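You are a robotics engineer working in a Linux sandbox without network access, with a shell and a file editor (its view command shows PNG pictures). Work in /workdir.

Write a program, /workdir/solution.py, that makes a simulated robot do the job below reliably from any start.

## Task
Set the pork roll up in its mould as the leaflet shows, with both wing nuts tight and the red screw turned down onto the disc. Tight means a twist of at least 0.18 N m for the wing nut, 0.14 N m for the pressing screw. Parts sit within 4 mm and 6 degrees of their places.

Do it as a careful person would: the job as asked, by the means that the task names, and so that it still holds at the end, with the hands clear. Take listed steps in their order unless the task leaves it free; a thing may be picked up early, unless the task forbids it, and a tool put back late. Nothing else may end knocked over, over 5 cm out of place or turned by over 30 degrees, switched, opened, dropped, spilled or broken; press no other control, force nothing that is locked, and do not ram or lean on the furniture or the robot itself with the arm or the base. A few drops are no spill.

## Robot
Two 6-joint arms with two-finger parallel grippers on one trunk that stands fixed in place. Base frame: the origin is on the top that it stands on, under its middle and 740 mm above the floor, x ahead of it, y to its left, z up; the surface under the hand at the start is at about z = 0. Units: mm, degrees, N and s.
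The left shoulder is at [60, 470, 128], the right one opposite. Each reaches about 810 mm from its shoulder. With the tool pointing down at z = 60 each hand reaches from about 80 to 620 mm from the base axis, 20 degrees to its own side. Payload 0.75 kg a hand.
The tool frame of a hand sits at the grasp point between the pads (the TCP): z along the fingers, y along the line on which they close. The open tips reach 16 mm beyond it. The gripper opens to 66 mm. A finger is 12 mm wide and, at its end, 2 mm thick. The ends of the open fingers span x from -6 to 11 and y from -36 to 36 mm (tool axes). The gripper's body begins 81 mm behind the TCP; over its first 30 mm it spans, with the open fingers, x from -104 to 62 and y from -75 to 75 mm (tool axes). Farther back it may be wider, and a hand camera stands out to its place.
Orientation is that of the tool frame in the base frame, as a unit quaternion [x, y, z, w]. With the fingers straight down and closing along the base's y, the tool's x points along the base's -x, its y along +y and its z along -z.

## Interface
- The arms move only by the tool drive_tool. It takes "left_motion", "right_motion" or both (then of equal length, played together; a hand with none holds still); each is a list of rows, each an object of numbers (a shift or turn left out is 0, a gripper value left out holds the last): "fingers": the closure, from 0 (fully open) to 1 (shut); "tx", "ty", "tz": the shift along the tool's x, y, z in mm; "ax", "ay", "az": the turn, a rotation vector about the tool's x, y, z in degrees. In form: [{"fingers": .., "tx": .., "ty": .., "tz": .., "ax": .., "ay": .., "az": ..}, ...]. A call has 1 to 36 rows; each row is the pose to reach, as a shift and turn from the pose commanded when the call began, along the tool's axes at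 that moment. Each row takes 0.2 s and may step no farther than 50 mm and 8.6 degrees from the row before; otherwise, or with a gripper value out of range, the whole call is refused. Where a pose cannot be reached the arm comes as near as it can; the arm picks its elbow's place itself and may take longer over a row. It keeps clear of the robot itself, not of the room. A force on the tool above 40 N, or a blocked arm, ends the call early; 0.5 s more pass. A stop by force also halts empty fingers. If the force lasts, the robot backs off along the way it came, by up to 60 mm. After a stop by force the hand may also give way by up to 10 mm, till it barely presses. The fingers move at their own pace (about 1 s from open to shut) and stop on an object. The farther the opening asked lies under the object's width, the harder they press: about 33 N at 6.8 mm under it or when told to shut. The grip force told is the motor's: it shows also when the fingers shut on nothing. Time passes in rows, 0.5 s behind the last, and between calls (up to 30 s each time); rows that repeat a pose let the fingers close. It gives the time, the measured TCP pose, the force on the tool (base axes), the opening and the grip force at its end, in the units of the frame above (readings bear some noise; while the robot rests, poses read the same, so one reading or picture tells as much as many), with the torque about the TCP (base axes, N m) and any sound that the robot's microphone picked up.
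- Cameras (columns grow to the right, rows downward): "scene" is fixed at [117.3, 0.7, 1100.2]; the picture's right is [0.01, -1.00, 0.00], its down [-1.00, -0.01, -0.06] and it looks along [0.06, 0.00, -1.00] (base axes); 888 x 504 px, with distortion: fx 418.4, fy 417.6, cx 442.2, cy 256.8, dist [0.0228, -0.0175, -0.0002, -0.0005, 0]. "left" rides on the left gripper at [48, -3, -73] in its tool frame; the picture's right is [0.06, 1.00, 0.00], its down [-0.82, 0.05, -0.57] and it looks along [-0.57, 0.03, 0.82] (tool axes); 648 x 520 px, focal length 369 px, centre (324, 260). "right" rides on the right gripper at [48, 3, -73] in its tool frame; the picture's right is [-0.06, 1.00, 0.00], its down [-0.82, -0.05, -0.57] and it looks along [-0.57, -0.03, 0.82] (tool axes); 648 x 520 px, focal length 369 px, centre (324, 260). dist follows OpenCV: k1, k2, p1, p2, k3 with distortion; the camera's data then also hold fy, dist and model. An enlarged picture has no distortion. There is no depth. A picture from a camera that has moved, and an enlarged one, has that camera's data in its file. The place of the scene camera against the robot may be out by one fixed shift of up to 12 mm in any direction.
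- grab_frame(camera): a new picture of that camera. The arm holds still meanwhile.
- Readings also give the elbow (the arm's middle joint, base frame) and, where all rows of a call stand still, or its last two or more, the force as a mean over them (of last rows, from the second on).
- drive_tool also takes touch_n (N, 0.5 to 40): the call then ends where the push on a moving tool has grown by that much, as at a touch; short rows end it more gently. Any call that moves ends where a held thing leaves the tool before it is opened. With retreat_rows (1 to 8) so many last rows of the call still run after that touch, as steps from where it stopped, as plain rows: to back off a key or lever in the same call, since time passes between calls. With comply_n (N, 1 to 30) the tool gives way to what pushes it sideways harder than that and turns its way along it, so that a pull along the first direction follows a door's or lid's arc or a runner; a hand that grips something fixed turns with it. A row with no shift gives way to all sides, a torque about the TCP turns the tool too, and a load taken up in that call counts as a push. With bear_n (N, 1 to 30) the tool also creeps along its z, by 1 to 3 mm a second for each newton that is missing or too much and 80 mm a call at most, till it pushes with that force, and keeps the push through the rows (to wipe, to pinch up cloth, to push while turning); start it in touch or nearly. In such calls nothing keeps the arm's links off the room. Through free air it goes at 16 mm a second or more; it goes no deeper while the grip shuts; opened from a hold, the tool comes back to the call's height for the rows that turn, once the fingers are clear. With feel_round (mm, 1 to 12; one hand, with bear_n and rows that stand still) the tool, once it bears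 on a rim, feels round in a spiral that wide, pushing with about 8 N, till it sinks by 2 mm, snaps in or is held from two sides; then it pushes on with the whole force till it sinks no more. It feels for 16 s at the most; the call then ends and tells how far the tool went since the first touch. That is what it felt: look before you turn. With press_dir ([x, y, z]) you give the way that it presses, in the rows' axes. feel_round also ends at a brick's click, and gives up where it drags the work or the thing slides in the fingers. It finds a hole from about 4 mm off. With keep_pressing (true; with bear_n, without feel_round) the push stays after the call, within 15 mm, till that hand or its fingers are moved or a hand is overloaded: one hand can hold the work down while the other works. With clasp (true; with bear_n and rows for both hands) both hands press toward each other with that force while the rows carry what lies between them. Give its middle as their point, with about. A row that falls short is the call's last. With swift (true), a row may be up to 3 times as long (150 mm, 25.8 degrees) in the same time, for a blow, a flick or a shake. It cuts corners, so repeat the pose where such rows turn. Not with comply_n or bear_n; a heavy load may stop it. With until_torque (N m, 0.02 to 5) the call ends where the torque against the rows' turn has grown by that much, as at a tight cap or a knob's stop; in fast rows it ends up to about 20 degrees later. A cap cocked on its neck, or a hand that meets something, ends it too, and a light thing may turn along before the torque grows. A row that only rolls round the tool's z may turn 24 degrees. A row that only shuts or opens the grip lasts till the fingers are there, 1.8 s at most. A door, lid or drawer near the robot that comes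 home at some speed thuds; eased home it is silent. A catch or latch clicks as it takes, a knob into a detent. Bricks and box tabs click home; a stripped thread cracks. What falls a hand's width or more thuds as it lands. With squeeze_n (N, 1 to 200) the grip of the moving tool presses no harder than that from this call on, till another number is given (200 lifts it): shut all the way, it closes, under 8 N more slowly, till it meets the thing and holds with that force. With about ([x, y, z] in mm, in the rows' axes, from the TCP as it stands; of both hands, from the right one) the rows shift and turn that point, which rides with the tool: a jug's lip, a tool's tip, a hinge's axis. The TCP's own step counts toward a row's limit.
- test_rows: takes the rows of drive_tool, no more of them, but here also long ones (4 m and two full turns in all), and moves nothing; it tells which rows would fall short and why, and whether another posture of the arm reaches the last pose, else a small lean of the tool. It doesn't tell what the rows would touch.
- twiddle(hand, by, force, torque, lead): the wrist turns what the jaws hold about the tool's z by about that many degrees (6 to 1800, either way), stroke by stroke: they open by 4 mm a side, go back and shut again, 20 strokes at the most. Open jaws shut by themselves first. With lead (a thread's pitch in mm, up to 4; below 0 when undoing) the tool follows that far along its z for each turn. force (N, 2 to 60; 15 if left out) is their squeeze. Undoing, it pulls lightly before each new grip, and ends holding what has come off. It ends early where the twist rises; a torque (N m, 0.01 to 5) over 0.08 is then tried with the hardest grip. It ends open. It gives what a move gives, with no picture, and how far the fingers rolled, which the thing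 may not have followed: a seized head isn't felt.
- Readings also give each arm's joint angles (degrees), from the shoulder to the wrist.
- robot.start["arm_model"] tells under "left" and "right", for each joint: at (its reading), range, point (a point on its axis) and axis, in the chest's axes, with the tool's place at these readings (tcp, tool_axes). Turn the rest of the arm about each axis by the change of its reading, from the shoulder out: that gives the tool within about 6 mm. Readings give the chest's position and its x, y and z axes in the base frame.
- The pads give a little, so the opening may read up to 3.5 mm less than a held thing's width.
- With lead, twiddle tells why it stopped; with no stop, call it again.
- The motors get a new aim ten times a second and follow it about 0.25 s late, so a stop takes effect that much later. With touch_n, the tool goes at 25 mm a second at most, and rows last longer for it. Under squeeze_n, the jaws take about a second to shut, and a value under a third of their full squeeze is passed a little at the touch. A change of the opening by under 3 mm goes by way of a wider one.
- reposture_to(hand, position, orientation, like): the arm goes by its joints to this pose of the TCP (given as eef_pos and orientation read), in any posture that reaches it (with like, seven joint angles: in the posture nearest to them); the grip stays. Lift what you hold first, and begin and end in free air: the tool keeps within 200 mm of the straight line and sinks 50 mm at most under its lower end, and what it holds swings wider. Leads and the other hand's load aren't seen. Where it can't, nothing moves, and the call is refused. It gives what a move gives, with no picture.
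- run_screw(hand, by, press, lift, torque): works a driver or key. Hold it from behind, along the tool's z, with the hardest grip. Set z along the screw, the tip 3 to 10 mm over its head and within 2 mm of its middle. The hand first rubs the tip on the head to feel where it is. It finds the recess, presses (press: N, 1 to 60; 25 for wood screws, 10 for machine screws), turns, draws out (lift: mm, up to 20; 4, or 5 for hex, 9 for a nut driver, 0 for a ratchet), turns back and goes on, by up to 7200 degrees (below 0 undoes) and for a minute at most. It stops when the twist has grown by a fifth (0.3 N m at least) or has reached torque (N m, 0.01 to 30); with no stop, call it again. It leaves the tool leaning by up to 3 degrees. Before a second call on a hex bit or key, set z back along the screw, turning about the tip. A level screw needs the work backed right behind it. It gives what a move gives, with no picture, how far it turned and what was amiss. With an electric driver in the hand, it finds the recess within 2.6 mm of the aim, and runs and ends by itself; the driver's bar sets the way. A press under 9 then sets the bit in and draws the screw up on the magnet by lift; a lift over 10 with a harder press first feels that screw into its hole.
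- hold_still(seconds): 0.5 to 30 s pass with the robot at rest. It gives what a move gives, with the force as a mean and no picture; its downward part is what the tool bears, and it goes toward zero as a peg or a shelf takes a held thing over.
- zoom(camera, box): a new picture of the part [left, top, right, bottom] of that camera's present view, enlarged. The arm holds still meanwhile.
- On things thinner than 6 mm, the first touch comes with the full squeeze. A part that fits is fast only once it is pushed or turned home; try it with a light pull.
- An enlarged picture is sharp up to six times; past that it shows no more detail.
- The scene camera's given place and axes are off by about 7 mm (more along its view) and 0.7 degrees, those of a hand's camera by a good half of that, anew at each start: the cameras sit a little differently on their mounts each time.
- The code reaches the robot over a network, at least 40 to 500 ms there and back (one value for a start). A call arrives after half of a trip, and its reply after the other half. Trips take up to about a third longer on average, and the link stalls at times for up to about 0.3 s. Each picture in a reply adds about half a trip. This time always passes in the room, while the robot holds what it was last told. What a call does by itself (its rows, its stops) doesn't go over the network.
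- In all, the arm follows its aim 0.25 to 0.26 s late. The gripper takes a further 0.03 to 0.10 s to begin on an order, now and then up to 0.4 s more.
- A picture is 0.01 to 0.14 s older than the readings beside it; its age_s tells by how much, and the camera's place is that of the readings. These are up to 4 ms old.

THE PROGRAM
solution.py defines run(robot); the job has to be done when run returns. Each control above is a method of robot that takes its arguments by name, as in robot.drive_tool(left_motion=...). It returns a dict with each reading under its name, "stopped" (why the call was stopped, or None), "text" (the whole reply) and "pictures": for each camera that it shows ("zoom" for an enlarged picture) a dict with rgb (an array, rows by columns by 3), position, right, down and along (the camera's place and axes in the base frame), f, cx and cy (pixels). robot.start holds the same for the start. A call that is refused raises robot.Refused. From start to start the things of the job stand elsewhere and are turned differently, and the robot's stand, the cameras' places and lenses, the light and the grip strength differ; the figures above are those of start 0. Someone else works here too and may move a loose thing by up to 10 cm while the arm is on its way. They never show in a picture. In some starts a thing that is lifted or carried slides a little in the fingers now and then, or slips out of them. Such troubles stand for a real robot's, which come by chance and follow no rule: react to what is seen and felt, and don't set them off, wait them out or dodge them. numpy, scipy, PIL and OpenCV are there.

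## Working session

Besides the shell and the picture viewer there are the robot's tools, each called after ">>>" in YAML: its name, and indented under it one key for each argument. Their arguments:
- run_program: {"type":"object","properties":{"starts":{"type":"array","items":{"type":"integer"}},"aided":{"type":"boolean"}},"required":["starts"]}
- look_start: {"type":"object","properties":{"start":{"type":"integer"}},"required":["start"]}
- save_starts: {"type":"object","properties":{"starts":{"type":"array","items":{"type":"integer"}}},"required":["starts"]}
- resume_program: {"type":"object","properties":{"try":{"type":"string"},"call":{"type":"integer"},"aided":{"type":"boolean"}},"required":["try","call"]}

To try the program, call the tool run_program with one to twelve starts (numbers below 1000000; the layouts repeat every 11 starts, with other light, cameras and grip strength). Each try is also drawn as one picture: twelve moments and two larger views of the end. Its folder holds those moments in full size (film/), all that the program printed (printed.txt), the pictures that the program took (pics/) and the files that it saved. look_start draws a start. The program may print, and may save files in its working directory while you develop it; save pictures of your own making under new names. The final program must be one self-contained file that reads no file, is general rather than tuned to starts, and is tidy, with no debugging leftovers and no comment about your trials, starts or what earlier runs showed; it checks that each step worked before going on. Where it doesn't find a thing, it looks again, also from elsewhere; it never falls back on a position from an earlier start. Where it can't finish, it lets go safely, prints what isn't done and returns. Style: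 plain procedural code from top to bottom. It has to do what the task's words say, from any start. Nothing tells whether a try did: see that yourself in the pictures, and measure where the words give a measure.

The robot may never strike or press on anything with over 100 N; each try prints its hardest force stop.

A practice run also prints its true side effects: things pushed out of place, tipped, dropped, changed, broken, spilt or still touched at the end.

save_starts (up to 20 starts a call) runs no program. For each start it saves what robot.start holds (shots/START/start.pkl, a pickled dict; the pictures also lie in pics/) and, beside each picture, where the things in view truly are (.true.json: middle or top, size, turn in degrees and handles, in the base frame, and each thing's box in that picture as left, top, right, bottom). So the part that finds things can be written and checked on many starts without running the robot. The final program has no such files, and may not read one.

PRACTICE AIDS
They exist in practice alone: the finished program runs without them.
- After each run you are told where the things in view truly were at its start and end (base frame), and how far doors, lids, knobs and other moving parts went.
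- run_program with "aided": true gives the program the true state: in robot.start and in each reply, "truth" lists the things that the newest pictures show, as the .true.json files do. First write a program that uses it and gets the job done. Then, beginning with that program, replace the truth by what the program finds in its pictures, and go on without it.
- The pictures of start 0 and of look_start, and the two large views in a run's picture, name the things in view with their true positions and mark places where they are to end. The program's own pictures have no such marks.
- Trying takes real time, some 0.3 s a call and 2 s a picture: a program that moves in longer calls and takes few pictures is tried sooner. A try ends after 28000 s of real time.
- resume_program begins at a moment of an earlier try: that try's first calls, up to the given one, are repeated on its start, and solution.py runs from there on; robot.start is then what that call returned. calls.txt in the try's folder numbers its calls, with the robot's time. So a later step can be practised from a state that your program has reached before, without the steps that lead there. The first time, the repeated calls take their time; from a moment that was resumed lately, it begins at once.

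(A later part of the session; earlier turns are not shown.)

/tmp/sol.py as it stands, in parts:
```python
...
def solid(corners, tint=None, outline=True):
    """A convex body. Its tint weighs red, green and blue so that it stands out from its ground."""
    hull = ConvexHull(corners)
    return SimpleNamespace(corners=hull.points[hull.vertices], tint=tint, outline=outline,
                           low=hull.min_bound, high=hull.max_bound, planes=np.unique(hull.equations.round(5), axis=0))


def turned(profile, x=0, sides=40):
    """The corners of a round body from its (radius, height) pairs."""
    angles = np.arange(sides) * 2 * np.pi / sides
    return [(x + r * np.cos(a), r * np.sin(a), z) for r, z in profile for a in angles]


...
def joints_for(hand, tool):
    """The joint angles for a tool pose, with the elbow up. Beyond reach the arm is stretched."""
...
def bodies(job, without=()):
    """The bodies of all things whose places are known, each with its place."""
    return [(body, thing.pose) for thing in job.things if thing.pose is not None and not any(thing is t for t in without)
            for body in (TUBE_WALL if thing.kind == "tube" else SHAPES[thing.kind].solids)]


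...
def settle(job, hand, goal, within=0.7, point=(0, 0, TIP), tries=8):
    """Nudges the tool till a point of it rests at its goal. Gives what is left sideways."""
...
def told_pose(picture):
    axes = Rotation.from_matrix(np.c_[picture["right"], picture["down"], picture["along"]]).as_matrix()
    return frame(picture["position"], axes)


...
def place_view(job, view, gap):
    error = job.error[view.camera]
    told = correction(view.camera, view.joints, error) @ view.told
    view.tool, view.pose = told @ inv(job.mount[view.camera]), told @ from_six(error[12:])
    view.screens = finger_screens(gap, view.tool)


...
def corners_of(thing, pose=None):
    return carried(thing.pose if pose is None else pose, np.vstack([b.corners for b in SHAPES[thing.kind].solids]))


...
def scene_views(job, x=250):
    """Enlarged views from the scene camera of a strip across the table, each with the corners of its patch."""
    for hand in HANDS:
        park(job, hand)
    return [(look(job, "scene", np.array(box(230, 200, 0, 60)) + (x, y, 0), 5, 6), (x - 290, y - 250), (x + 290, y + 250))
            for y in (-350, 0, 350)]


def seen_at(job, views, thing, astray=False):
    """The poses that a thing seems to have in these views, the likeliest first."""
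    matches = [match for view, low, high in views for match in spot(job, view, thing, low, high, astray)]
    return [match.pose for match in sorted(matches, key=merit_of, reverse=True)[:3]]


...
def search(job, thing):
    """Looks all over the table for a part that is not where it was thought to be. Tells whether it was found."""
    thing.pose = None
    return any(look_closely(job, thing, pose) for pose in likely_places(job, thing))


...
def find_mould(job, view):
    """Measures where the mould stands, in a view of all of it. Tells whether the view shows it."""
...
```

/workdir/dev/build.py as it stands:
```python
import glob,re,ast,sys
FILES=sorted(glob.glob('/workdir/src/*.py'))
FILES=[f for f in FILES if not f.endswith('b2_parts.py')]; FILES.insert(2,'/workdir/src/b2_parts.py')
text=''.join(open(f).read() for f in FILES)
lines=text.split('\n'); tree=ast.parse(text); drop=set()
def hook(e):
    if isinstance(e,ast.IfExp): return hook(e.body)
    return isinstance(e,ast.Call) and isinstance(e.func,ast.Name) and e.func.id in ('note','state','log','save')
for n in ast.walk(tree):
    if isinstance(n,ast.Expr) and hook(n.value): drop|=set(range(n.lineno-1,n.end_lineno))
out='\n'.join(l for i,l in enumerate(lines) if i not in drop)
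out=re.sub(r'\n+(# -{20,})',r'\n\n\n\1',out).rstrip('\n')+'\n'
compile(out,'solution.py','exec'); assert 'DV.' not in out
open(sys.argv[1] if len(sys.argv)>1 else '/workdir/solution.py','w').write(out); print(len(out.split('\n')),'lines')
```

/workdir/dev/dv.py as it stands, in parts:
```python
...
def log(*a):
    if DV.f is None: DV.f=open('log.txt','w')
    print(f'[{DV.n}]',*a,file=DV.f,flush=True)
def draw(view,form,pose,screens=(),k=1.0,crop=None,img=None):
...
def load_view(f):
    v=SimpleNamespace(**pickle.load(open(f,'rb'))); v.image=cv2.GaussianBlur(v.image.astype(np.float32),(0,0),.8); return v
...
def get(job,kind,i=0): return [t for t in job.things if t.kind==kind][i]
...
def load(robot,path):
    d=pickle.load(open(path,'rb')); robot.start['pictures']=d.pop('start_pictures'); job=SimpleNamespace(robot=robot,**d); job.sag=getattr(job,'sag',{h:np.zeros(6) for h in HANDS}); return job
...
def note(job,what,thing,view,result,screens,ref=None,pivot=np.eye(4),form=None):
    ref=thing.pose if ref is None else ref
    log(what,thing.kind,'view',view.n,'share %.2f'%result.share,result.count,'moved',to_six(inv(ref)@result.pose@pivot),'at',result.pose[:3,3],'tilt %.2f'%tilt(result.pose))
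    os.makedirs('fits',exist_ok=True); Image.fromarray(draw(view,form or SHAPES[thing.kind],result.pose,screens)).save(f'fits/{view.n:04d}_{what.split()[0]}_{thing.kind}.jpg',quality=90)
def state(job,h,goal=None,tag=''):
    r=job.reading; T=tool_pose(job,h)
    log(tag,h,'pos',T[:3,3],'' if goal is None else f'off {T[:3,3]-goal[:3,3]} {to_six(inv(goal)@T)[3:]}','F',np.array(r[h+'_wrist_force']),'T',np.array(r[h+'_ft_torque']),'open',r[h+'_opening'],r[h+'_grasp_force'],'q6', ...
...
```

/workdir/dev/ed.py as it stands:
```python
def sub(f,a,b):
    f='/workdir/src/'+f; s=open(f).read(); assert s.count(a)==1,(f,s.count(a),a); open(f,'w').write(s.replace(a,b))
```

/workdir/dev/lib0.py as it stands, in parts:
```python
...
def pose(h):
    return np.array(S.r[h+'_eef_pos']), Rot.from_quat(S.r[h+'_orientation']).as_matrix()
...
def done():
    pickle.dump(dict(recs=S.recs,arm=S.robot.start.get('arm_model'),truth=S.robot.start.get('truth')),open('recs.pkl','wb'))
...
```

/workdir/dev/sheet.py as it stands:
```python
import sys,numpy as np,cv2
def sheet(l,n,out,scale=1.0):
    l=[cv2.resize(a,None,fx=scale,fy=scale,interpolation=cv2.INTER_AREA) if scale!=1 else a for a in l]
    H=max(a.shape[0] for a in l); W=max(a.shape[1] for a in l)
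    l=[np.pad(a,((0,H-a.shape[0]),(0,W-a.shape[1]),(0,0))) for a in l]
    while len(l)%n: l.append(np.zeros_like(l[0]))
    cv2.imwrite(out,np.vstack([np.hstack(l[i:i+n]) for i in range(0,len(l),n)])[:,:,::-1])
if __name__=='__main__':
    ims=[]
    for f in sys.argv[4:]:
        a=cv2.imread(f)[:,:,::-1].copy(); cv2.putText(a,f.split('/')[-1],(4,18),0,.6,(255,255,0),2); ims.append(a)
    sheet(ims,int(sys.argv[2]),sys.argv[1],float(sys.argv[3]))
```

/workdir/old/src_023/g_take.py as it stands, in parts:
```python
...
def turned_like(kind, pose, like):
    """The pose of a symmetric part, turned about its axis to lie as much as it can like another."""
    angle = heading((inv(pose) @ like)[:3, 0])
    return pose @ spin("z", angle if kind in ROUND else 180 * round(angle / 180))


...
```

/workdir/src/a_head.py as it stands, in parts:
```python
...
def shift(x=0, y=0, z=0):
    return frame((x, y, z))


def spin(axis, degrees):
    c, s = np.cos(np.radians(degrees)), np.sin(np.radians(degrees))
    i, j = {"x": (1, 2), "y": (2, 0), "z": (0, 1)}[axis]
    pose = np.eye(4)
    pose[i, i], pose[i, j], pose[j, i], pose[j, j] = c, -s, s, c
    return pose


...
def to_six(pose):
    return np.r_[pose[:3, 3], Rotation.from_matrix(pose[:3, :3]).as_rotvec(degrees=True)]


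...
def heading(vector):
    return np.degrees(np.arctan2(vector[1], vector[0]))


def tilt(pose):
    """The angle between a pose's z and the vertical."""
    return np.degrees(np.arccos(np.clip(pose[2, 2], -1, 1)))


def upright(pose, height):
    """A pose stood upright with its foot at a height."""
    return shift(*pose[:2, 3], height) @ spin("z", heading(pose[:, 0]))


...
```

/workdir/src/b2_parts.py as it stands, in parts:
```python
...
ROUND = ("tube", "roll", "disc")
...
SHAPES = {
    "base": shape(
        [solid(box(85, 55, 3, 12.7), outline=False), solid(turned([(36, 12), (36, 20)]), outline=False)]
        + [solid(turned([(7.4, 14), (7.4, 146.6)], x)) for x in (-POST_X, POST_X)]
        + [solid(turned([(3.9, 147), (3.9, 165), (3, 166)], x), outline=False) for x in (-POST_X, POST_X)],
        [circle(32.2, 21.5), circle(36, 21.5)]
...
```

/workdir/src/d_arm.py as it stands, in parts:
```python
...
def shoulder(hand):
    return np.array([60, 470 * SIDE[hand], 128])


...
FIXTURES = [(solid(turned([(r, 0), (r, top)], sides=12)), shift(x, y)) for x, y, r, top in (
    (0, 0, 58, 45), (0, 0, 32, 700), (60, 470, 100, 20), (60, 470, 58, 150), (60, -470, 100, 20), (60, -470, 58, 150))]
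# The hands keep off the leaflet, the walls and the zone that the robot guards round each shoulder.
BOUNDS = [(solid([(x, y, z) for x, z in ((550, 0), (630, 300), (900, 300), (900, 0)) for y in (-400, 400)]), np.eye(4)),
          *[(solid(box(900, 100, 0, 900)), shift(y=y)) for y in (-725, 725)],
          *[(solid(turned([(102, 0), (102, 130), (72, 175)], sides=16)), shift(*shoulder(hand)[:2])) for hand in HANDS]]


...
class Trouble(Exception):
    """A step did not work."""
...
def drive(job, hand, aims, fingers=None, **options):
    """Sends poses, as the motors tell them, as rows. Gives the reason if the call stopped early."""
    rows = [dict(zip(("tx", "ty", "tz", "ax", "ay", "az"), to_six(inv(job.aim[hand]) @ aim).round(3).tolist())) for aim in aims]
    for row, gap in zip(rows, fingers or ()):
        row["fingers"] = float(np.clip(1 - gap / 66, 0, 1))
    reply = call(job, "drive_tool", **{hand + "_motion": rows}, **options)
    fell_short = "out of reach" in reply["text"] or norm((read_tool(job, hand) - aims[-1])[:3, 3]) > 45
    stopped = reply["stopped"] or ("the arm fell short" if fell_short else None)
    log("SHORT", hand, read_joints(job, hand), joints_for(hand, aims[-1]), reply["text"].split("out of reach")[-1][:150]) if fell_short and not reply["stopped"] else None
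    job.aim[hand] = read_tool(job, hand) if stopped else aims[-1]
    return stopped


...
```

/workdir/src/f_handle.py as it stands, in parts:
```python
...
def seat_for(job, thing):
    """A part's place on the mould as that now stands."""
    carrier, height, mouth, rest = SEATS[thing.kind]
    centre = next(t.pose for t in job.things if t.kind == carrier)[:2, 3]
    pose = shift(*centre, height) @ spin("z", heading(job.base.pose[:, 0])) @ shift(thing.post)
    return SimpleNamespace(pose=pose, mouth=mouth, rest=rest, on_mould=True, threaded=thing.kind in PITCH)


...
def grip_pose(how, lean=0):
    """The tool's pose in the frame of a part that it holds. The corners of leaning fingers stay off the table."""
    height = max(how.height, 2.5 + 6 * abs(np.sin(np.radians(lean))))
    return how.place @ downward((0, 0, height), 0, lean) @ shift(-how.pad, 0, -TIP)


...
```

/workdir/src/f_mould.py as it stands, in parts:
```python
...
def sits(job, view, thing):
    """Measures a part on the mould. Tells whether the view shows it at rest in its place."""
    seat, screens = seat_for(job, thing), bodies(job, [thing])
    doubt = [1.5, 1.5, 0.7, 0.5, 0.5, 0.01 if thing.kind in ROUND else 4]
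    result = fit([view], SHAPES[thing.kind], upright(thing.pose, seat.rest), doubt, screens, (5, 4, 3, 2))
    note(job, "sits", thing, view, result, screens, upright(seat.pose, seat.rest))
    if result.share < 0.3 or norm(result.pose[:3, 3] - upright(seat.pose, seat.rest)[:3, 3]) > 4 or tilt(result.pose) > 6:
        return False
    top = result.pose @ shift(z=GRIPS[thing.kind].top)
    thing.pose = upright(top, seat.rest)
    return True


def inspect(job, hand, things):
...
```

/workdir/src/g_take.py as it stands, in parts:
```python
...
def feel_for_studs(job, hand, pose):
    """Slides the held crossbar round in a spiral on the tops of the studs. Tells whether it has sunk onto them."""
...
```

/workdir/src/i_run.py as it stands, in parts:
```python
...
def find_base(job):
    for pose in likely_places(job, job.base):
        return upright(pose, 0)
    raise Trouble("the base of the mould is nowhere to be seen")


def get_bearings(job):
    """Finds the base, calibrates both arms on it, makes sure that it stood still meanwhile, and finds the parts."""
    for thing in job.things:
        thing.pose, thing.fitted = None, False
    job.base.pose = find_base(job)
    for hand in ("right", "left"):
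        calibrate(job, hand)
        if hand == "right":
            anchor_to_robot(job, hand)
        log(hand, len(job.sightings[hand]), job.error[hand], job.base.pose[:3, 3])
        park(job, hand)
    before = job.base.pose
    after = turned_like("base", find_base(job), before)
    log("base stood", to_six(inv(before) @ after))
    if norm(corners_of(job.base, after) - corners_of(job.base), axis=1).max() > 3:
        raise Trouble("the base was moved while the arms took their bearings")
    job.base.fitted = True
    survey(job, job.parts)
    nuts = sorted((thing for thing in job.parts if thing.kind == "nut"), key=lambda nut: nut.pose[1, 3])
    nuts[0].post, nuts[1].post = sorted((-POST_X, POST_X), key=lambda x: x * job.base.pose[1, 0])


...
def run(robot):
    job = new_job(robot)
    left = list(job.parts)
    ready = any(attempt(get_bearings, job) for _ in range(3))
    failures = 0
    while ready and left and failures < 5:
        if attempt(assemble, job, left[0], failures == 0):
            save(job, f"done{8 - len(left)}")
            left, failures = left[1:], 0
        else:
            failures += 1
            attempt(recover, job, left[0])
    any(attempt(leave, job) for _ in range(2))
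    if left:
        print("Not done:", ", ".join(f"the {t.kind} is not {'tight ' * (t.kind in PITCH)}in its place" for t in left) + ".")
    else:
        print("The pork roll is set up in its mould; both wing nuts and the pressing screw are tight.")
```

```bash
kill -- -$(cat /tmp/bash_jobs.1000/858453818286/pid); cd /workdir; cat > dev/t57.py <<'E'
import sys; sys.path.insert(0,'/workdir/dev')
from dv import *
import dv,json
from sheet import sheet
dv.log=lambda *a: None; dv.note=lambda *a,**k: None
ref=load_view('/workdir/runs/047_start10179/views/0118.pkl'); job=SimpleNamespace(**ref.job)
job.base=next(t for t in job.things if t.kind=='base')
def view_of(n):
    f=glob.glob(f'/workdir/runs/046_start10179/pics/{n:03d}_*.png')[0]; h=f.split('_')[-1][:-4]; j=json.load(open(f[:-3]+'json'))
    v=SimpleNamespace(camera=h,f=j['f'],centre=np.array([j['cx'],j['cy']]),image=cv2.GaussianBlur(cv2.imread(f)[:,:,::-1].astype(np.float32),(0,0),.8),told=told_pose(j))
    v.joints=joints_for(h,v.told@inv(job.mount[h])); place_view(job,v,66); return v
roll=get(job,'roll'); tube=get(job,'tube'); ims=[]
for n in (271,273,275,277,319,321):
    v=view_of(n); ok=find_mould(job,v)
    for th in (tube,roll):
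        seat=seat_for(job,th); s=upright(seat.pose,seat.rest); res=[]
        for d in ((0,0),(3,0),(-3,0),(0,3),(0,-3),(6,0),(-6,0),(0,6),(0,-6)):
            r=fit([v],SHAPES[th.kind],shift(*d)@s,[1.5,1.5,.7,.5,.5,.01],bodies(job,[th]),(5,4,3,2)); res.append('%.2f/%.1f'%(r.share,norm(r.pose[:3,3]-s[:3,3])))
        print(n,ok,th.kind,r.count,*res)
v=view_of(253); ims=[draw(v,SHAPES['roll'],v.tool@inv(grip_pose(GRIPS['roll'],l))) for l in (0,15)]
for n in (249,251): ims.append(np.clip(view_of(n).image,0,255).astype(np.uint8))
sheet(ims[2:]+ims[:1],3,'/workdir/v/a.png',0.7)
E
python3 dev/t57.py; sed -n '/^2[2-5][0-9] /p' runs/046_start10179/calls.txt | tr '\n' ';' | sed 's/drive_tool/d/g'
```

```text
271 True tube 144 0.86/0.4 0.86/0.5 0.86/0.6 0.92/1.3 0.79/1.4 0.78/2.5 0.83/1.9 0.89/2.4 0.67/2.7
271 True roll 47 0.67/1.8 0.41/2.0 0.67/2.5 0.81/2.5 0.85/1.8 0.28/5.9 0.76/3.4 0.59/4.2 0.38/6.0
273 True tube 157 0.88/0.5 0.93/1.0 0.78/1.0 0.93/0.9 0.84/1.2 0.92/2.2 0.40/4.6 0.69/2.4 0.81/2.2
273 True roll 47 0.61/2.2 0.38/1.8 0.67/2.9 0.60/2.8 0.43/1.8 0.18/4.7 0.69/3.7 0.53/3.9 0.34/5.9
275 True tube 100 0.89/1.0 0.88/0.9 0.84/2.0 0.81/2.3 0.84/2.2 0.85/1.9 0.82/3.1 0.79/4.3 0.84/4.0
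275 True roll 27 0.68/0.8 0.65/2.0 0.65/2.8 0.76/3.0 0.57/2.2 0.39/5.7 0.65/5.8 1.00/5.0 0.56/5.7
277 True tube 170 0.85/0.9 0.72/1.4 0.91/1.4 0.88/0.9 0.80/1.2 0.69/2.1 0.92/2.5 0.64/2.1 0.74/1.5
277 True roll 50 0.80/1.6 0.86/0.9 0.70/2.6 0.75/2.1 0.83/1.3 0.31/5.8 0.71/4.5 0.44/5.4 0.24/5.3
319 True tube 148 0.81/1.4 0.81/1.5 0.81/1.5 0.77/1.1 0.84/2.6 0.77/1.9 0.88/2.9 0.79/1.9 0.82/3.7
319 True roll 37 0.75/1.9 0.44/2.0 0.71/2.7 0.73/2.5 0.50/2.7 0.33/5.7 0.63/4.1 0.72/3.3 0.38/4.3
321 True tube 159 0.77/1.2 0.71/1.4 0.86/1.8 0.79/0.8 0.81/1.5 0.66/2.2 0.90/2.7 0.75/2.2 0.85/1.8
321 True roll 50 0.80/1.9 0.85/1.4 0.75/2.8 0.82/2.4 0.39/3.1 0.41/5.0 0.61/4.9 0.51/5.9 0.24/5.0
220 421.5 s d;221 423.1 s d;222 424.7 s d;223 426.0 s d;224 427.2 s d;225 428.5 s d;226 429.9 s d;227 432.3 s d;228 436.5 s d;229 438.7 s d;230 442.9 s d;231 445.2 s d;232 446.4 s d;233 448.3 s d;234 448.6 s grab_frame;235 452.6 s d;236 452.8 s grab_frame;237 455.9 s d;238 456.2 s grab_frame;239 461.6 s d;240 461.9 s grab_frame;241 464.3 s d;242 466.7 s d;243 467.9 s d;244 472.7 s d;245 473.9 s d;246 477.2 s d;247 477.5 s grab_frame;248 481.9 s d;249 482.1 s zoom;250 482.5 s zoom;251 482.9 s zoom;252 493.7 s zoom;253 494.1 s zoom;254 494.5 s zoom;255 497.2 s zoom;256 497.6 s zoom;257 498.1 s zoom;258 500.1 s zoom;259 500.5 s zoom;
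```

View /workdir/v/a.png

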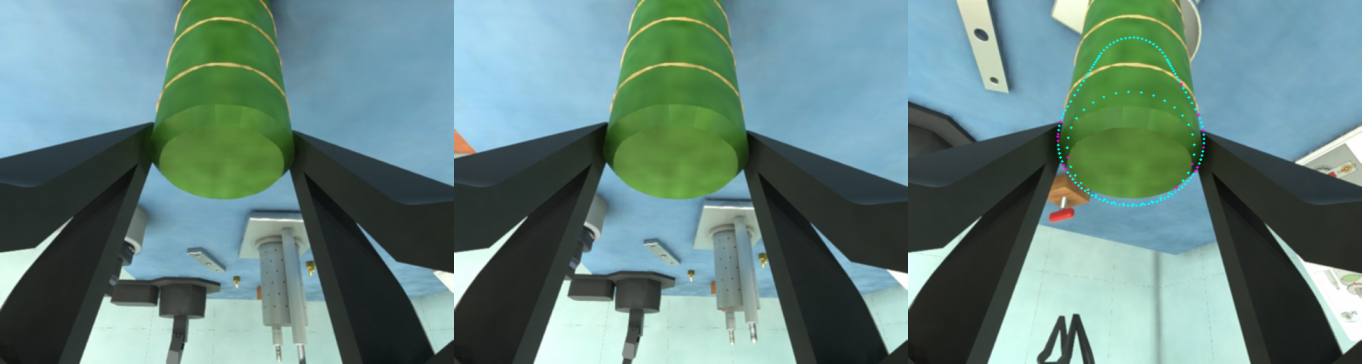

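```bash
cd /workdir; cat > dev/offs.py <<'E'
import sys,glob,pickle,re,numpy as np
np.set_printoptions(precision=1,suppress=True,linewidth=200,floatmode='fixed')
N={'mould tube':'tube','wrapped pork roll':'roll','pressing disc':'disc','mould crossbar':'bar'}
for d in sys.argv[1:]:
    L=open(d+'/log.txt').read(); done=[int(x) for x in re.findall(r'\[(\d+)\] DONE',L)]
    if len(done)<7: continue
    def offs(n):
        T=pickle.load(open(f'{d}/views/{n:04d}.pkl','rb'))['truth']; b=[t for t in T if t['name']=='mould base']; nuts=[t['centre'] for t in T if t['name']=='wing nut' and t['centre'][2]>160]
        c=np.array(b[0]['centre']) if b else np.mean(nuts,0) if len(nuts)==2 else None
        return {} if c is None else {N[t['name']]:(np.array(t['centre'])-c)[:2] for t in T if t['name'] in N}
    a,b,c,e=(offs(done[i]) for i in (0,1,2,6))
    low=[re.search(r'off \[([^\]]*)\]',l)[1].split()[:2] for l in L.split('\n') if ' lowered ' in l and done[0]<int(l[1:l.index(']')])<done[1]][-1:]
    lean=re.findall(r'plan roll (\w+) \S+ lean (\S+)',L)[-1:]
    print(d[5:].replace('_start',':'),'tube',a.get('tube'),'| tube',b.get('tube'),'roll',b.get('roll'),'| end roll',e.get('roll'),'%.1f'%np.linalg.norm(e.get('roll',0)),'disc',e.get('disc'),*low,*lean)
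E
python3 dev/offs.py runs/047_* runs/044_* | tr -d "'"; python3 -c "
import pickle; print([t for t in pickle.load(open('/workdir/runs/047_start10179/views/0118.pkl','rb'))['truth'] if 'roll' in t['name']])"
```

```text
047:10179 tube [ 1.0 -1.0] | tube [ 0.0 -1.0] roll [ 1.0 -1.0] | end roll [ 1.0 -1.0] 1.4 disc [ 1.0 -2.0] [1.32, -1.79] (left, 22)
047:11290 tube [ 1.0 -1.0] | tube [0.0 0.0] roll [1.0 2.0] | end roll [1.0 2.0] 2.2 disc [1.0 0.0] [1.23, 0.36] (left, 22)
047:12401 tube [1.0 0.0] | tube [1.0 0.0] roll [0.0 1.0] | end roll [0.0 1.0] 1.0 disc [1.0 1.0] [-0.91, 0.89] (left, 22)
047:3513 tube [ 1.0 -1.0] | tube [ 1.0 -1.0] roll [1.0 0.0] | end roll [1.0 0.0] 1.0 disc [1.0 1.0] [0.52, 0.16] (left, 22)
047:4624 tube [1.0 0.0] | tube [1.0 0.0] roll [ 3.0 -1.0] | end roll [ 3.0 -1.0] 3.2 disc [ 2.0 -1.0] [0.62, 0.04] (left, 22)
047:7957 tube [1.0 0.0] | tube [ 0.0 -1.0] roll [ 0.0 -3.0] | end roll [ 0.0 -3.0] 3.0 disc [ 1.0 -1.0] [-0.23, -1.13] (left, 22)
044:41 tube [0.0 0.0] | tube [0.0 0.0] roll [ 1.0 -1.0] | end roll [ 1.0 -2.0] 2.2 disc [ 1.0 -1.0] [0.09, -0.8] (left, 0)
044:52 tube [0.0 0.0] | tube [ 1.0 -1.0] roll [ 1.0 -3.0] | end roll [ 1.0 -3.0] 3.2 disc [ 1.0 -1.0] [0.59, -0.81] (left, 0)
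044:53 tube [ 0.0 -1.0] | tube [ 0.0 -1.0] roll [ 1.0 -2.0] | end roll [ 0.0 -2.0] 2.0 disc [-1.0 -1.0] [0.16, -0.64] (left, 8)
044:54 tube [-1.0  0.0] | tube [-1.0  0.0] roll [1.0 1.0] | end roll [1.0 1.0] 1.4 disc [0.0 0.0] [1.23, 1.08] (left, 8)
044:55 tube [-1.0  0.0] | tube [0.0 0.0] roll [0.0 2.0] | end roll [-1.0  1.0] 1.4 disc [-1.0  1.0] [0.88, 1.98] (left, 0)
044:56 tube [ 0.0 -1.0] | tube [ 1.0 -1.0] roll [ 2.0 -1.0] | end roll [2.0 0.0] 2.0 disc [ 0.0 -1.0] [0.67, 0.81] (left, 0)
044:57 tube [1.0 0.0] | tube [ 1.0 -1.0] roll [ 2.0 -1.0] | end roll [ 1.0 -1.0] 1.4 disc [1.0 1.0] [0.21, 0.1] (left, 0)
044:58 tube [1.0 0.0] | tube [1.0 0.0] roll [ 2.0 -1.0] | end roll [ 1.0 -1.0] 1.4 disc [ 1.0 -1.0] [1.15, -0.74] (left, 0)
044:59 tube [ 0.0 -1.0] | tube [ 0.0 -1.0] roll [ 1.0 -3.0] | end roll [ 1.0 -2.0] 2.2 disc [ 0.0 -1.0] [0.44, -2.03] (left, 22)
044:60 tube [ 1.0 -1.0] | tube [1.0 0.0] roll [ 2.0 -1.0] | end roll [1.0 0.0] 1.0 disc [ 0.0 -1.0] [0.01, -0.23] (left, 8)
044:61 tube [0.0 0.0] | tube [1.0 0.0] roll [2.0 0.0] | end roll [1.0 0.0] 1.0 disc [-1.0 -1.0] [-0.07, -1.45] (left, 0)
044:62 tube [ 0.0 -1.0] | tube [ 0.0 -1.0] roll [ 1.0 -3.0] | end roll [ 0.0 -3.0] 3.0 disc [ 0.0 -2.0] [-0.06, -0.6] (left, 8)
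[{'name': 'wrapped pork roll', 'centre': [241.0, -61.0, 65.0], 'size': [50.0, 50.0, 100.0], 'yaw': -64.0, 'tilt': 0, 'foot_top_z': [15.0, 115.0]}]
```

```bash
cd /workdir; python3 - <<'E'
import sys; sys.path.insert(0,'dev')
from ed import sub
sub('d_arm.py','''    (0, 0, 58, 45), (0, 0, 32, 700), (60, 470, 100, 20),''','''    (0, 0, 58, 45), (60, 470, 100, 20),''')
sub('d_arm.py','''# The hands keep off the leaflet, the walls and the zone that the robot guards round each shoulder.
''','''# The hands keep off the leaflet, the walls, the space before the mast and the zone that the robot guards round each shoulder.
''')
sub('d_arm.py','''shift(y=y)) for y in (-725, 725)],
''','''shift(y=y)) for y in (-725, 725)],
          (solid(turned([(32, 0), (32, 700)], sides=12)), np.eye(4)),
''')
sub('i_run.py','''    before = job.base.pose
    after = turned_like("base", find_base(job), before)
    log("base stood", to_six(inv(before) @ after))
    if norm(corners_of(job.base, after) - corners_of(job.base), axis=1).max() > 3:
        raise Trouble("the base was moved while the arms took their bearings")
''','''    for after in seen_at(job, scene_views(job), job.base)[:1]:
        after = turned_like("base", after, job.base.pose)
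        log("base stood", to_six(inv(job.base.pose) @ after))
        if norm(corners_of(job.base, after) - corners_of(job.base), axis=1).max() > 3:
            raise Trouble("the base was moved while the arms took their bearings")
''')
sub('i_run.py','failures < 5','failures < 8')
sub('f_mould.py','''    doubt = [1.5, 1.5, 0.7, 0.5, 0.5, 0.01 if thing.kind in ROUND else 4]
    result = fit([view], SHAPES[thing.kind], upright(thing.pose, seat.rest), doubt, screens, (5, 4, 3, 2))
    note(job, "sits", thing, view, result, screens, upright(seat.pose, seat.rest))
    if result.share < 0.3 or norm(result.pose[:3, 3] - upright(seat.pose, seat.rest)[:3, 3]) > 4 or tilt(result.pose) > 6:
        return False
    top = result.pose @ shift(z=GRIPS[thing.kind].top)
    thing.pose = upright(top, seat.rest)
    return True
''','''    doubt = [1.5, 1.5, 0.7, 0.5, 0.5, 0.01 if thing.kind in ROUND else 4]
    home = shift(*seat.pose[:2, 3], seat.rest) @ spin("z", heading(thing.pose[:, 0]))
    for start in (upright(thing.pose, seat.rest), home):
        result = fit([view], SHAPES[thing.kind], start, doubt, screens, (5, 4, 3, 2))
        note(job, "sits", thing, view, result, screens, upright(seat.pose, seat.rest))
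        if result.share > 0.45 and norm((result.pose - home)[:3, 3]) < 4 and tilt(result.pose) < 6:
            thing.pose = upright(result.pose @ shift(z=GRIPS[thing.kind].top), seat.rest)
            return True
    return False
''')
E
grep -n "def lower" -A16 src/g_take.py
cat > dev/t58.py <<'E'
import sys; sys.path.insert(0,'/workdir/dev')
from dv import *
import dv,re,collections
dv.log=lambda *a: None
R=collections.defaultdict(list); T=collections.defaultdict(list)
for d in sys.argv[1:]:
    L=open(d+'/log.txt').read(); done=[int(x) for x in re.findall(r'\[(\d+)\] DONE',L)]
    for k,s in re.findall(r'sits (\w+) view \d+ share (\S+)',L): T[k].append(float(s))
    if len(done)<7 or '/047' not in d and '/044' not in d: continue
    for k in range(6):
        v=load_view(f'{d}/views/{done[k]:04d}.pkl'); job=SimpleNamespace(**v.job); job.base=get(job,'base')
        dv.note=lambda *a,**k: None
        find_mould(job,v); th=job.parts[k+1]; th.pose=seat_for(job,th).pose; out=[]
        dv.note=lambda job,w,t,v,r,*a,**k: out.append(r.share)
        sits(job,v,th); R[th.kind].append(max(out))
for k in T: print(k,'present lowest',np.sort(T[k])[:6],len(T[k]),'absent highest',np.sort(R[k])[-5:])
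E
OMP_NUM_THREADS=1 timeout 500 python3 dev/t58.py runs/047_* runs/044_* runs/042_*
```

```text
113:def lower(job, hand, pose, mouth):
114-    """Lowers the held part through the mouth above its seat. Tells whether it went in."""
115-    in_hand = job.held[hand].in_hand
116-    settle(job, hand, shift(z=mouth + 3) @ pose @ inv(in_hand), 0.6, in_hand[:3, 3])
117-    state(job, hand, shift(z=mouth + 3) @ pose @ inv(in_hand), "settled")
118-    for depth in sorted({max(0, mouth - 8), 0}, reverse=True):
119-        glide(job, hand, shift(z=depth - 3) @ pose @ inv(in_hand), 2 if depth >= mouth - 8 else 5, touching=True)
120-        state(job, hand, shift(z=depth) @ pose @ inv(in_hand), "lowered")
121-        blocked_there = held_pose(job, hand)[2, 3] > pose[2, 3] + depth + 3.5
122-        if blocked_there and not (depth and job.held[hand].kind == "crossbar" and feel_for_studs(job, hand, pose)):
123-            return False
124-    return True
125-
126-
127-def is_fast(job, hand):
128-    """Tries with a light pull whether the held part has taken its thread."""
129-    rest = tool_pose(job, hand)
tube present lowest [0.67 0.72 0.73 0.74 0.74 0.75] 30 absent highest []
roll present lowest [0.59 0.63 0.63 0.65 0.67 0.67] 30 absent highest [0.09 0.09 0.09 0.11 0.13]
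disc present lowest [0.7  0.8  0.8  0.81 0.82 0.83] 30 absent highest [0.2  0.22 0.23 0.24 0.3 ]
crossbar present lowest [0.85 0.89 0.89 0.9  0.9  0.91] 117 absent highest [0.22 0.23 0.23 0.24 0.26]
nut present lowest [0.39 0.49 0.67 0.7  0.76 0.76] 58 absent highest [0.27 0.28 0.29 0.39 0.47]
screw present lowest [0.1  0.83 0.94 0.95 0.95 0.95] 30 absent highest [0.05 0.05 0.11 0.19 0.22]
```

```bash
cd /workdir; python3 - <<'E'
import sys; sys.path.insert(0,'dev')
from ed import sub
sub('f_mould.py','result.share > 0.45 and norm((result.pose - home)','result.share > 0.35 and norm((result.pose - home)')
sub('g_take.py','''feel_for_studs(job, hand, pose)):
            return False
    return True
''','''feel_for_studs(job, hand, pose)):
            return False
    if mouth and job.held[hand].kind == "roll":
        on_axis = shift(*(job.base.pose - pose)[:2, 3], -2) @ pose
        settle(job, hand, on_axis @ inv(in_hand), 0.4, in_hand[:3, 3])
        state(job, hand, on_axis @ inv(in_hand), "lowered")
    return True
''')
sub('g_take.py','''"""Lowers the held part through the mouth above its seat. Tells whether it went in."""''','''"""Lowers the held part through the mouth above its seat, and centres the roll in its tube. Tells whether the part went in."""''')
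E
cp dev/whole.py solution.py; python3 dev/build.py /tmp/sol.py
```

```text
1710 lines
```

>>> run_program:
  starts: [6846,10179,18,7957,300,301,302,303,304,305,306,307]
  aided: true

```text
start 6846: the program ran to its end; ended at 1430 s after 772 calls; force stops 0; side effects: none; picture: runs/049_start6846/film.png
truly, at the start (base frame, mm): mould tube middle [348.0, 158.0, 55.0], turned -122.0 degrees; wrapped pork roll middle [145.0, 249.0, 50.0], turned -92.0 degrees; pressing disc middle [139.0, 352.0, 13.0], turned -75.0 degrees; mould crossbar middle [131.0, -204.0, 5.0], turned -70.0 degrees; wing nut middle [339.0, -206.0, 12.0], turned -81.0 degrees; wing nut middle [200.0, -354.0, 12.0], turned -83.0 degrees; pressing screw middle [314.0, -455.0, 44.0], turned -117.0 degrees; mould base middle [240.0, -60.0, 83.0], turned -90.0 degrees; screw block middle [314.0, -455.0, 18.0], turned -117.0 degrees; leaflet middle [698.0, -21.0, 133.0], turned -85.0 degrees
truly, at the end (base frame, mm): mould tube middle [239.0, -58.0, 70.0], turned -137.0 degrees; wrapped pork roll middle [239.0, -57.0, 65.0], turned -65.0 degrees; pressing disc middle [239.0, -58.0, 128.0], turned 111.0 degrees; mould crossbar middle [239.0, -58.0, 152.0], turned -91.0 degrees; wing nut middle [239.0, -3.0, 169.0], turned 19.0 degrees; wing nut middle [237.0, -115.0, 169.0], turned 41.0 degrees; pressing screw middle [239.0, -58.0, 178.0], turned -164.0 degrees; screw block middle [311.0, -454.0, 18.0], turned -117.0 degrees; peppercorn tin middle [755.0, 490.0, 43.0], turned -112.0 degrees
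Trouble: the left hand was stopped: the arm fell short.
Trouble: the left hand was stopped on its way: stopped in row 11 (left hand): the held thing left the tool; the commanded pose is now the measured one.
Trouble: the left hand cannot reach the place of the disc.
Trouble: the left hand was stopped on its way: stopped in row 9 (left hand): the held thing left the tool; the commanded pose is now the measured one.
The pork roll is set up in its mould; both wing nuts and the pressing screw are tight.

start 10179: the program ran to its end; ended at 1447 s after 728 calls; force stops 0; side effects: none; picture: runs/049_start10179/film.png
truly, at the start (base frame, mm): mould tube middle [348.0, 158.0, 55.0], turned -122.0 degrees; wrapped pork roll middle [145.0, 249.0, 50.0], turned -92.0 degrees; pressing disc middle [139.0, 352.0, 13.0], turned -75.0 degrees; mould crossbar middle [131.0, -204.0, 5.0], turned -70.0 degrees; wing nut middle [339.0, -206.0, 12.0], turned -81.0 degrees; wing nut middle [200.0, -354.0, 12.0], turned -83.0 degrees; pressing screw middle [314.0, -455.0, 44.0], turned -117.0 degrees; mould base middle [240.0, -60.0, 83.0], turned -90.0 degrees; screw block middle [314.0, -455.0, 18.0], turned -117.0 degrees; leaflet middle [698.0, -21.0, 133.0], turned -85.0 degrees
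truly, at the end (base frame, mm): mould tube middle [239.0, -61.0, 70.0], turned -137.0 degrees; pressing disc middle [238.0, -61.0, 128.0], turned 106.0 degrees; mould crossbar middle [239.0, -60.0, 152.0], turned -90.0 degrees; wing nut middle [240.0, -5.0, 169.0], turned 16.0 degrees; wing nut middle [239.0, -117.0, 169.0], turned -164.0 degrees; pressing screw middle [239.0, -60.0, 178.0], turned 39.0 degrees; screw block middle [313.0, -455.0, 18.0], turned -117.0 degrees; peppercorn tin middle [755.0, 490.0, 43.0], turned -112.0 degrees
Trouble: the left hand was stopped: the arm fell short.
Trouble: the left hand was stopped on its way: stopped in row 10 (left hand): the held thing left the tool; the commanded pose is now the measured one.
The pork roll is set up in its mould; both wing nuts and the pressing screw are tight.

start 18: the program ran to its end; ended at 1477 s after 696 calls; force stops 0; side effects: none; picture: runs/049_start18/film.png
truly, at the start (base frame, mm): mould tube middle [183.0, 245.0, 55.0], turned -86.0 degrees; wrapped pork roll middle [135.0, 340.0, 50.0], turned -125.0 degrees; pressing disc middle [330.0, 458.0, 13.0], turned -72.0 degrees; mould crossbar middle [117.0, -96.0, 5.0], turned -82.0 degrees; wing nut middle [348.0, -41.0, 12.0], turned -98.0 degrees; wing nut middle [294.0, -255.0, 12.0], turned -79.0 degrees; pressing screw middle [167.0, -222.0, 44.0], turned -90.0 degrees; mould base middle [240.0, 40.0, 83.0], turned -90.0 degrees; screw block middle [167.0, -222.0, 18.0], turned -90.0 degrees; leaflet middle [688.0, -15.0, 133.0], turned -89.0 degrees
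truly, at the end (base frame, mm): mould tube middle [242.0, 41.0, 70.0], turned -85.0 degrees; wrapped pork roll middle [241.0, 42.0, 65.0], turned 163.0 degrees; pressing disc middle [243.0, 40.0, 128.0], turned -130.0 degrees; mould crossbar middle [241.0, 42.0, 152.0], turned -89.0 degrees; wing nut middle [241.0, 98.0, 169.0], turned 74.0 degrees; wing nut middle [242.0, -14.0, 169.0], turned 20.0 degrees; pressing screw middle [241.0, 42.0, 178.0], turned 146.0 degrees; screw block middle [167.0, -223.0, 18.0], turned -90.0 degrees
The pork roll is set up in its mould; both wing nuts and the pressing screw are tight.

start 7957: the program ran to its end; ended at 1129 s after 648 calls; force stops 0; side effects: none; picture: runs/049_start7957/film.png
truly, at the start (base frame, mm): mould tube middle [348.0, 158.0, 55.0], turned -122.0 degrees; wrapped pork roll middle [145.0, 249.0, 50.0], turned -92.0 degrees; pressing disc middle [139.0, 352.0, 13.0], turned -75.0 degrees; mould crossbar middle [131.0, -204.0, 5.0], turned -70.0 degrees; wing nut middle [339.0, -206.0, 12.0], turned -81.0 degrees; wing nut middle [200.0, -354.0, 12.0], turned -83.0 degrees; pressing screw middle [314.0, -455.0, 44.0], turned -117.0 degrees; mould base middle [240.0, -60.0, 83.0], turned -90.0 degrees; screw block middle [314.0, -455.0, 18.0], turned -117.0 degrees; leaflet middle [698.0, -21.0, 133.0], turned -85.0 degrees
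truly, at the end (base frame, mm): mould tube middle [247.0, -67.0, 70.0], turned -144.0 degrees; wrapped pork roll middle [246.0, -66.0, 65.0], turned -84.0 degrees; pressing disc middle [247.0, -67.0, 128.0], turned 98.0 degrees; mould crossbar middle [247.0, -66.0, 152.0], turned -97.0 degrees; wing nut middle [253.0, -11.0, 169.0], turned 13.0 degrees; wing nut middle [240.0, -123.0, 169.0], turned 13.0 degrees; pressing screw middle [247.0, -66.0, 178.0], turned 34.0 degrees; screw block middle [314.0, -455.0, 18.0], turned -117.0 degrees
The pork roll is set up in its mould; both wing nuts and the pressing screw are tight.

start 300: the program ran to its end; ended at 1319 s after 672 calls; force stops 0; side effects: none; picture: runs/049_start300/film.png
truly, at the start (base frame, mm): mould tube middle [131.0, 139.0, 55.0], turned -92.0 degrees; wrapped pork roll middle [191.0, 346.0, 50.0], turned -76.0 degrees; pressing disc middle [329.0, 401.0, 13.0], turned -76.0 degrees; mould crossbar middle [85.0, -59.0, 5.0], turned -96.0 degrees; wing nut middle [153.0, -152.0, 12.0], turned -98.0 degrees; wing nut middle [340.0, -181.0, 12.0], turned -127.0 degrees; pressing screw middle [368.0, -357.0, 44.0], turned -57.0 degrees; mould base middle [240.0, 40.0, 83.0], turned -90.0 degrees; screw block middle [368.0, -357.0, 18.0], turned -57.0 degrees; leaflet middle [712.0, -52.0, 133.0], turned -89.0 degrees
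truly, at the end (base frame, mm): mould tube middle [243.0, 41.0, 70.0], turned -95.0 degrees; wrapped pork roll middle [244.0, 40.0, 65.0], turned -91.0 degrees; pressing disc middle [243.0, 40.0, 128.0], turned -138.0 degrees; mould crossbar middle [244.0, 41.0, 152.0], turned -92.0 degrees; wing nut middle [245.0, 97.0, 169.0], turned 70.0 degrees; wing nut middle [241.0, -15.0, 169.0], turned 31.0 degrees; pressing screw middle [244.0, 41.0, 178.0], turned -95.0 degrees; screw block middle [367.0, -357.0, 18.0], turned -57.0 degrees
The pork roll is set up in its mould; both wing nuts and the pressing screw are tight.

start 301: the program ran to its end; ended at 1149 s after 658 calls; force stops 0; side effects: none; picture: runs/049_start301/film.png
truly, at the start (base frame, mm): mould tube middle [348.0, 158.0, 55.0], turned -122.0 degrees; wrapped pork roll middle [145.0, 249.0, 50.0], turned -92.0 degrees; pressing disc middle [139.0, 352.0, 13.0], turned -75.0 degrees; mould crossbar middle [131.0, -204.0, 5.0], turned -70.0 degrees; wing nut middle [339.0, -206.0, 12.0], turned -81.0 degrees; wing nut middle [200.0, -354.0, 12.0], turned -83.0 degrees; pressing screw middle [314.0, -455.0, 44.0], turned -117.0 degrees; mould base middle [240.0, -60.0, 83.0], turned -90.0 degrees; screw block middle [314.0, -455.0, 18.0], turned -117.0 degrees; leaflet middle [698.0, -21.0, 133.0], turned -85.0 degrees
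truly, at the end (base frame, mm): mould tube middle [239.0, -62.0, 70.0], turned -139.0 degrees; wrapped pork roll middle [239.0, -60.0, 65.0], turned -62.0 degrees; pressing disc middle [240.0, -62.0, 128.0], turned 60.0 degrees; mould crossbar middle [240.0, -61.0, 152.0], turned -91.0 degrees; wing nut middle [240.0, -6.0, 169.0], turned 19.0 degrees; wing nut middle [238.0, -118.0, 169.0], turned 24.0 degrees; pressing screw middle [240.0, -61.0, 178.0], turned 54.0 degrees; screw block middle [313.0, -455.0, 18.0], turned -117.0 degrees
The pork roll is set up in its mould; both wing nuts and the pressing screw are tight.

start 302: the program ran to its end; ended at 1264 s after 688 calls; force stops 0; side effects: none; picture: runs/049_start302/film.png
truly, at the start (base frame, mm): mould tube middle [312.0, 210.0, 55.0], turned -71.0 degrees; wrapped pork roll middle [100.0, 301.0, 50.0], turned -77.0 degrees; pressing disc middle [322.0, 395.0, 13.0], turned -72.0 degrees; mould crossbar middle [162.0, -197.0, 5.0], turned -116.0 degrees; wing nut middle [330.0, -152.0, 12.0], turned -109.0 degrees; wing nut middle [365.0, -239.0, 12.0], turned -106.0 degrees; pressing screw middle [262.0, -351.0, 44.0], turned -93.0 degrees; mould base middle [240.0, 40.0, 83.0], turned -90.0 degrees; screw block middle [262.0, -351.0, 18.0], turned -93.0 degrees; leaflet middle [676.0, -62.0, 133.0], turned -99.0 degrees
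truly, at the end (base frame, mm): mould tube middle [242.0, 38.0, 70.0], turned -105.0 degrees; wrapped pork roll middle [244.0, 37.0, 65.0], turned 21.0 degrees; pressing disc middle [243.0, 38.0, 128.0], turned -135.0 degrees; mould crossbar middle [240.0, 38.0, 152.0], turned -92.0 degrees; wing nut middle [243.0, 95.0, 169.0], turned 83.0 degrees; wing nut middle [240.0, -17.0, 169.0], turned -49.0 degrees; pressing screw middle [240.0, 38.0, 178.0], turned 145.0 degrees; screw block middle [262.0, -352.0, 18.0], turned -94.0 degrees
The pork roll is set up in its mould; both wing nuts and the pressing screw are tight.

start 303: the program ran to its end; ended at 1131 s after 627 calls; force stops 0; side effects: none; picture: runs/049_start303/film.png
truly, at the start (base frame, mm): mould tube middle [144.0, 241.0, 55.0], turned -126.0 degrees; wrapped pork roll middle [323.0, 215.0, 50.0], turned -94.0 degrees; pressing disc middle [223.0, 373.0, 13.0], turned -86.0 degrees; mould crossbar middle [197.0, -195.0, 5.0], turned -93.0 degrees; wing nut middle [145.0, -97.0, 12.0], turned -68.0 degrees; wing nut middle [288.0, -164.0, 12.0], turned -104.0 degrees; pressing screw middle [263.0, -372.0, 44.0], turned -130.0 degrees; mould base middle [240.0, 40.0, 83.0], turned -90.0 degrees; leaflet middle [671.0, 142.0, 133.0], turned -87.0 degrees; screw block middle [263.0, -372.0, 18.0], turned -130.0 degrees
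truly, at the end (base frame, mm): mould tube middle [241.0, 41.0, 70.0], turned -126.0 degrees; wrapped pork roll middle [240.0, 42.0, 65.0], turned -121.0 degrees; pressing disc middle [242.0, 41.0, 128.0], turned -101.0 degrees; mould crossbar middle [241.0, 41.0, 152.0], turned -91.0 degrees; wing nut middle [241.0, 97.0, 169.0], turned -104.0 degrees; wing nut middle [239.0, -15.0, 169.0], turned -101.0 degrees; pressing screw middle [241.0, 41.0, 178.0], turned 142.0 degrees; screw block middle [263.0, -372.0, 18.0], turned -130.0 degrees; peppercorn tin middle [755.0, 590.0, 43.0], turned -112.0 degrees
The pork roll is set up in its mould; both wing nuts and the pressing screw are tight.

start 304: the program ran to its end; ended at 1304 s after 637 calls; force stops 0; side effects: none; picture: runs/049_start304/film.png
truly, at the start (base frame, mm): mould tube middle [183.0, 245.0, 55.0], turned -86.0 degrees; wrapped pork roll middle [135.0, 340.0, 50.0], turned -125.0 degrees; pressing disc middle [330.0, 458.0, 13.0], turned -72.0 degrees; mould crossbar middle [117.0, -96.0, 5.0], turned -82.0 degrees; wing nut middle [348.0, -41.0, 12.0], turned -98.0 degrees; wing nut middle [294.0, -255.0, 12.0], turned -79.0 degrees; pressing screw middle [167.0, -222.0, 44.0], turned -90.0 degrees; mould base middle [240.0, 40.0, 83.0], turned -90.0 degrees; screw block middle [167.0, -222.0, 18.0], turned -90.0 degrees; leaflet middle [688.0, -15.0, 133.0], turned -89.0 degrees
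truly, at the end (base frame, mm): mould tube middle [241.0, 39.0, 70.0], turned -88.0 degrees; wrapped pork roll middle [242.0, 38.0, 65.0], turned 158.0 degrees; pressing disc middle [242.0, 39.0, 128.0], turned -136.0 degrees; mould crossbar middle [242.0, 39.0, 152.0], turned -92.0 degrees; wing nut middle [243.0, 94.0, 169.0], turned 68.0 degrees; wing nut middle [240.0, -17.0, 169.0], turned 3.0 degrees; pressing screw middle [242.0, 39.0, 178.0], turned -36.0 degrees; screw block middle [166.0, -223.0, 18.0], turned -90.0 degrees
The pork roll is set up in its mould; both wing nuts and the pressing screw are tight.

start 305: the program ran to its end; ended at 1307 s after 700 calls; force stops 0; side effects: none; picture: runs/049_start305/film.png
truly, at the start (base frame, mm): mould tube middle [347.0, 191.0, 55.0], turned -100.0 degrees; wrapped pork roll middle [155.0, 209.0, 50.0], turned -103.0 degrees; pressing disc middle [183.0, 352.0, 13.0], turned -52.0 degrees; mould crossbar middle [129.0, -119.0, 5.0], turned -113.0 degrees; wing nut middle [317.0, -93.0, 12.0], turned -81.0 degrees; wing nut middle [299.0, -223.0, 12.0], turned -68.0 degrees; pressing screw middle [134.0, -259.0, 44.0], turned -62.0 degrees; mould base middle [240.0, 40.0, 83.0], turned -90.0 degrees; leaflet middle [679.0, 108.0, 133.0], turned -81.0 degrees; screw block middle [134.0, -259.0, 18.0], turned -62.0 degrees
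truly, at the end (base frame, mm): mould tube middle [246.0, 34.0, 70.0], turned -137.0 degrees; wrapped pork roll middle [246.0, 35.0, 65.0], turned -108.0 degrees; pressing disc middle [246.0, 33.0, 128.0], turned -58.0 degrees; mould crossbar middle [247.0, 35.0, 152.0], turned -96.0 degrees; wing nut middle [252.0, 90.0, 169.0], turned 70.0 degrees; wing nut middle [240.0, -21.0, 169.0], turned 14.0 degrees; pressing screw middle [247.0, 35.0, 178.0], turned 125.0 degrees; screw block middle [133.0, -261.0, 18.0], turned -62.0 degrees
The pork roll is set up in its mould; both wing nuts and the pressing screw are tight.

start 306: the program ran to its end; ended at 1458 s after 722 calls; force stops 0; side effects: none; picture: runs/049_start306/film.png
truly, at the start (base frame, mm): mould tube middle [215.0, 201.0, 55.0], turned -116.0 degrees; wrapped pork roll middle [95.0, 298.0, 50.0], turned -125.0 degrees; pressing disc middle [219.0, 327.0, 13.0], turned -90.0 degrees; mould crossbar middle [164.0, -129.0, 5.0], turned -57.0 degrees; wing nut middle [312.0, -129.0, 12.0], turned -94.0 degrees; wing nut middle [344.0, -225.0, 12.0], turned -64.0 degrees; pressing screw middle [246.0, -320.0, 44.0], turned -103.0 degrees; mould base middle [240.0, 40.0, 83.0], turned -90.0 degrees; screw block middle [246.0, -320.0, 18.0], turned -103.0 degrees; leaflet middle [668.0, 85.0, 133.0], turned -84.0 degrees
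truly, at the end (base frame, mm): mould tube middle [245.0, 41.0, 70.0], turned -131.0 degrees; wrapped pork roll middle [245.0, 42.0, 65.0], turned -154.0 degrees; pressing disc middle [246.0, 40.0, 128.0], turned -120.0 degrees; mould crossbar middle [245.0, 42.0, 152.0], turned -90.0 degrees; wing nut middle [244.0, 97.0, 169.0], turned 66.0 degrees; wing nut middle [244.0, -15.0, 169.0], turned 54.0 degrees; pressing screw middle [245.0, 42.0, 178.0], turned 147.0 degrees; screw block middle [246.0, -320.0, 18.0], turned -103.0 degrees
Trouble: the right hand was stopped on its way: stopped in row 11 (right hand): the held thing left the tool; the commanded pose is now the measured one.
Trouble: the nut is not in the fingers.
Trouble: the right hand was stopped: stopped in row 2 (right hand): the held thing left the tool; the commanded pose is now the measured one.
The pork roll is set up in its mould; both wing nuts and the pressing screw are tight.

start 307: the program ran to its end; ended at 1404 s after 656 calls; force stops 0; side effects: none; picture: runs/049_start307/film.png
truly, at the start (base frame, mm): mould tube middle [235.0, 260.0, 55.0], turned -88.0 degrees; wrapped pork roll middle [120.0, 316.0, 50.0], turned -75.0 degrees; pressing disc middle [311.0, 422.0, 13.0], turned -99.0 degrees; mould crossbar middle [157.0, -157.0, 5.0], turned -61.0 degrees; wing nut middle [358.0, -136.0, 12.0], turned -76.0 degrees; wing nut middle [269.0, -161.0, 12.0], turned -77.0 degrees; pressing screw middle [178.0, -370.0, 44.0], turned -63.0 degrees; mould base middle [240.0, 40.0, 83.0], turned -90.0 degrees; screw block middle [178.0, -370.0, 18.0], turned -63.0 degrees; leaflet middle [707.0, 24.0, 133.0], turned -89.0 degrees
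truly, at the end (base frame, mm): mould tube middle [242.0, 39.0, 70.0], turned -103.0 degrees; wrapped pork roll middle [241.0, 40.0, 65.0], turned 148.0 degrees; pressing disc middle [243.0, 39.0, 128.0], turned -146.0 degrees; mould crossbar middle [242.0, 39.0, 152.0], turned -92.0 degrees; wing nut middle [243.0, 95.0, 169.0], turned -26.0 degrees; wing nut middle [240.0, -17.0, 169.0], turned 18.0 degrees; pressing screw middle [242.0, 39.0, 178.0], turned 129.0 degrees; screw block middle [177.0, -371.0, 18.0], turned -63.0 degrees
The pork roll is set up in its mould; both wing nuts and the pressing screw are tight.
```

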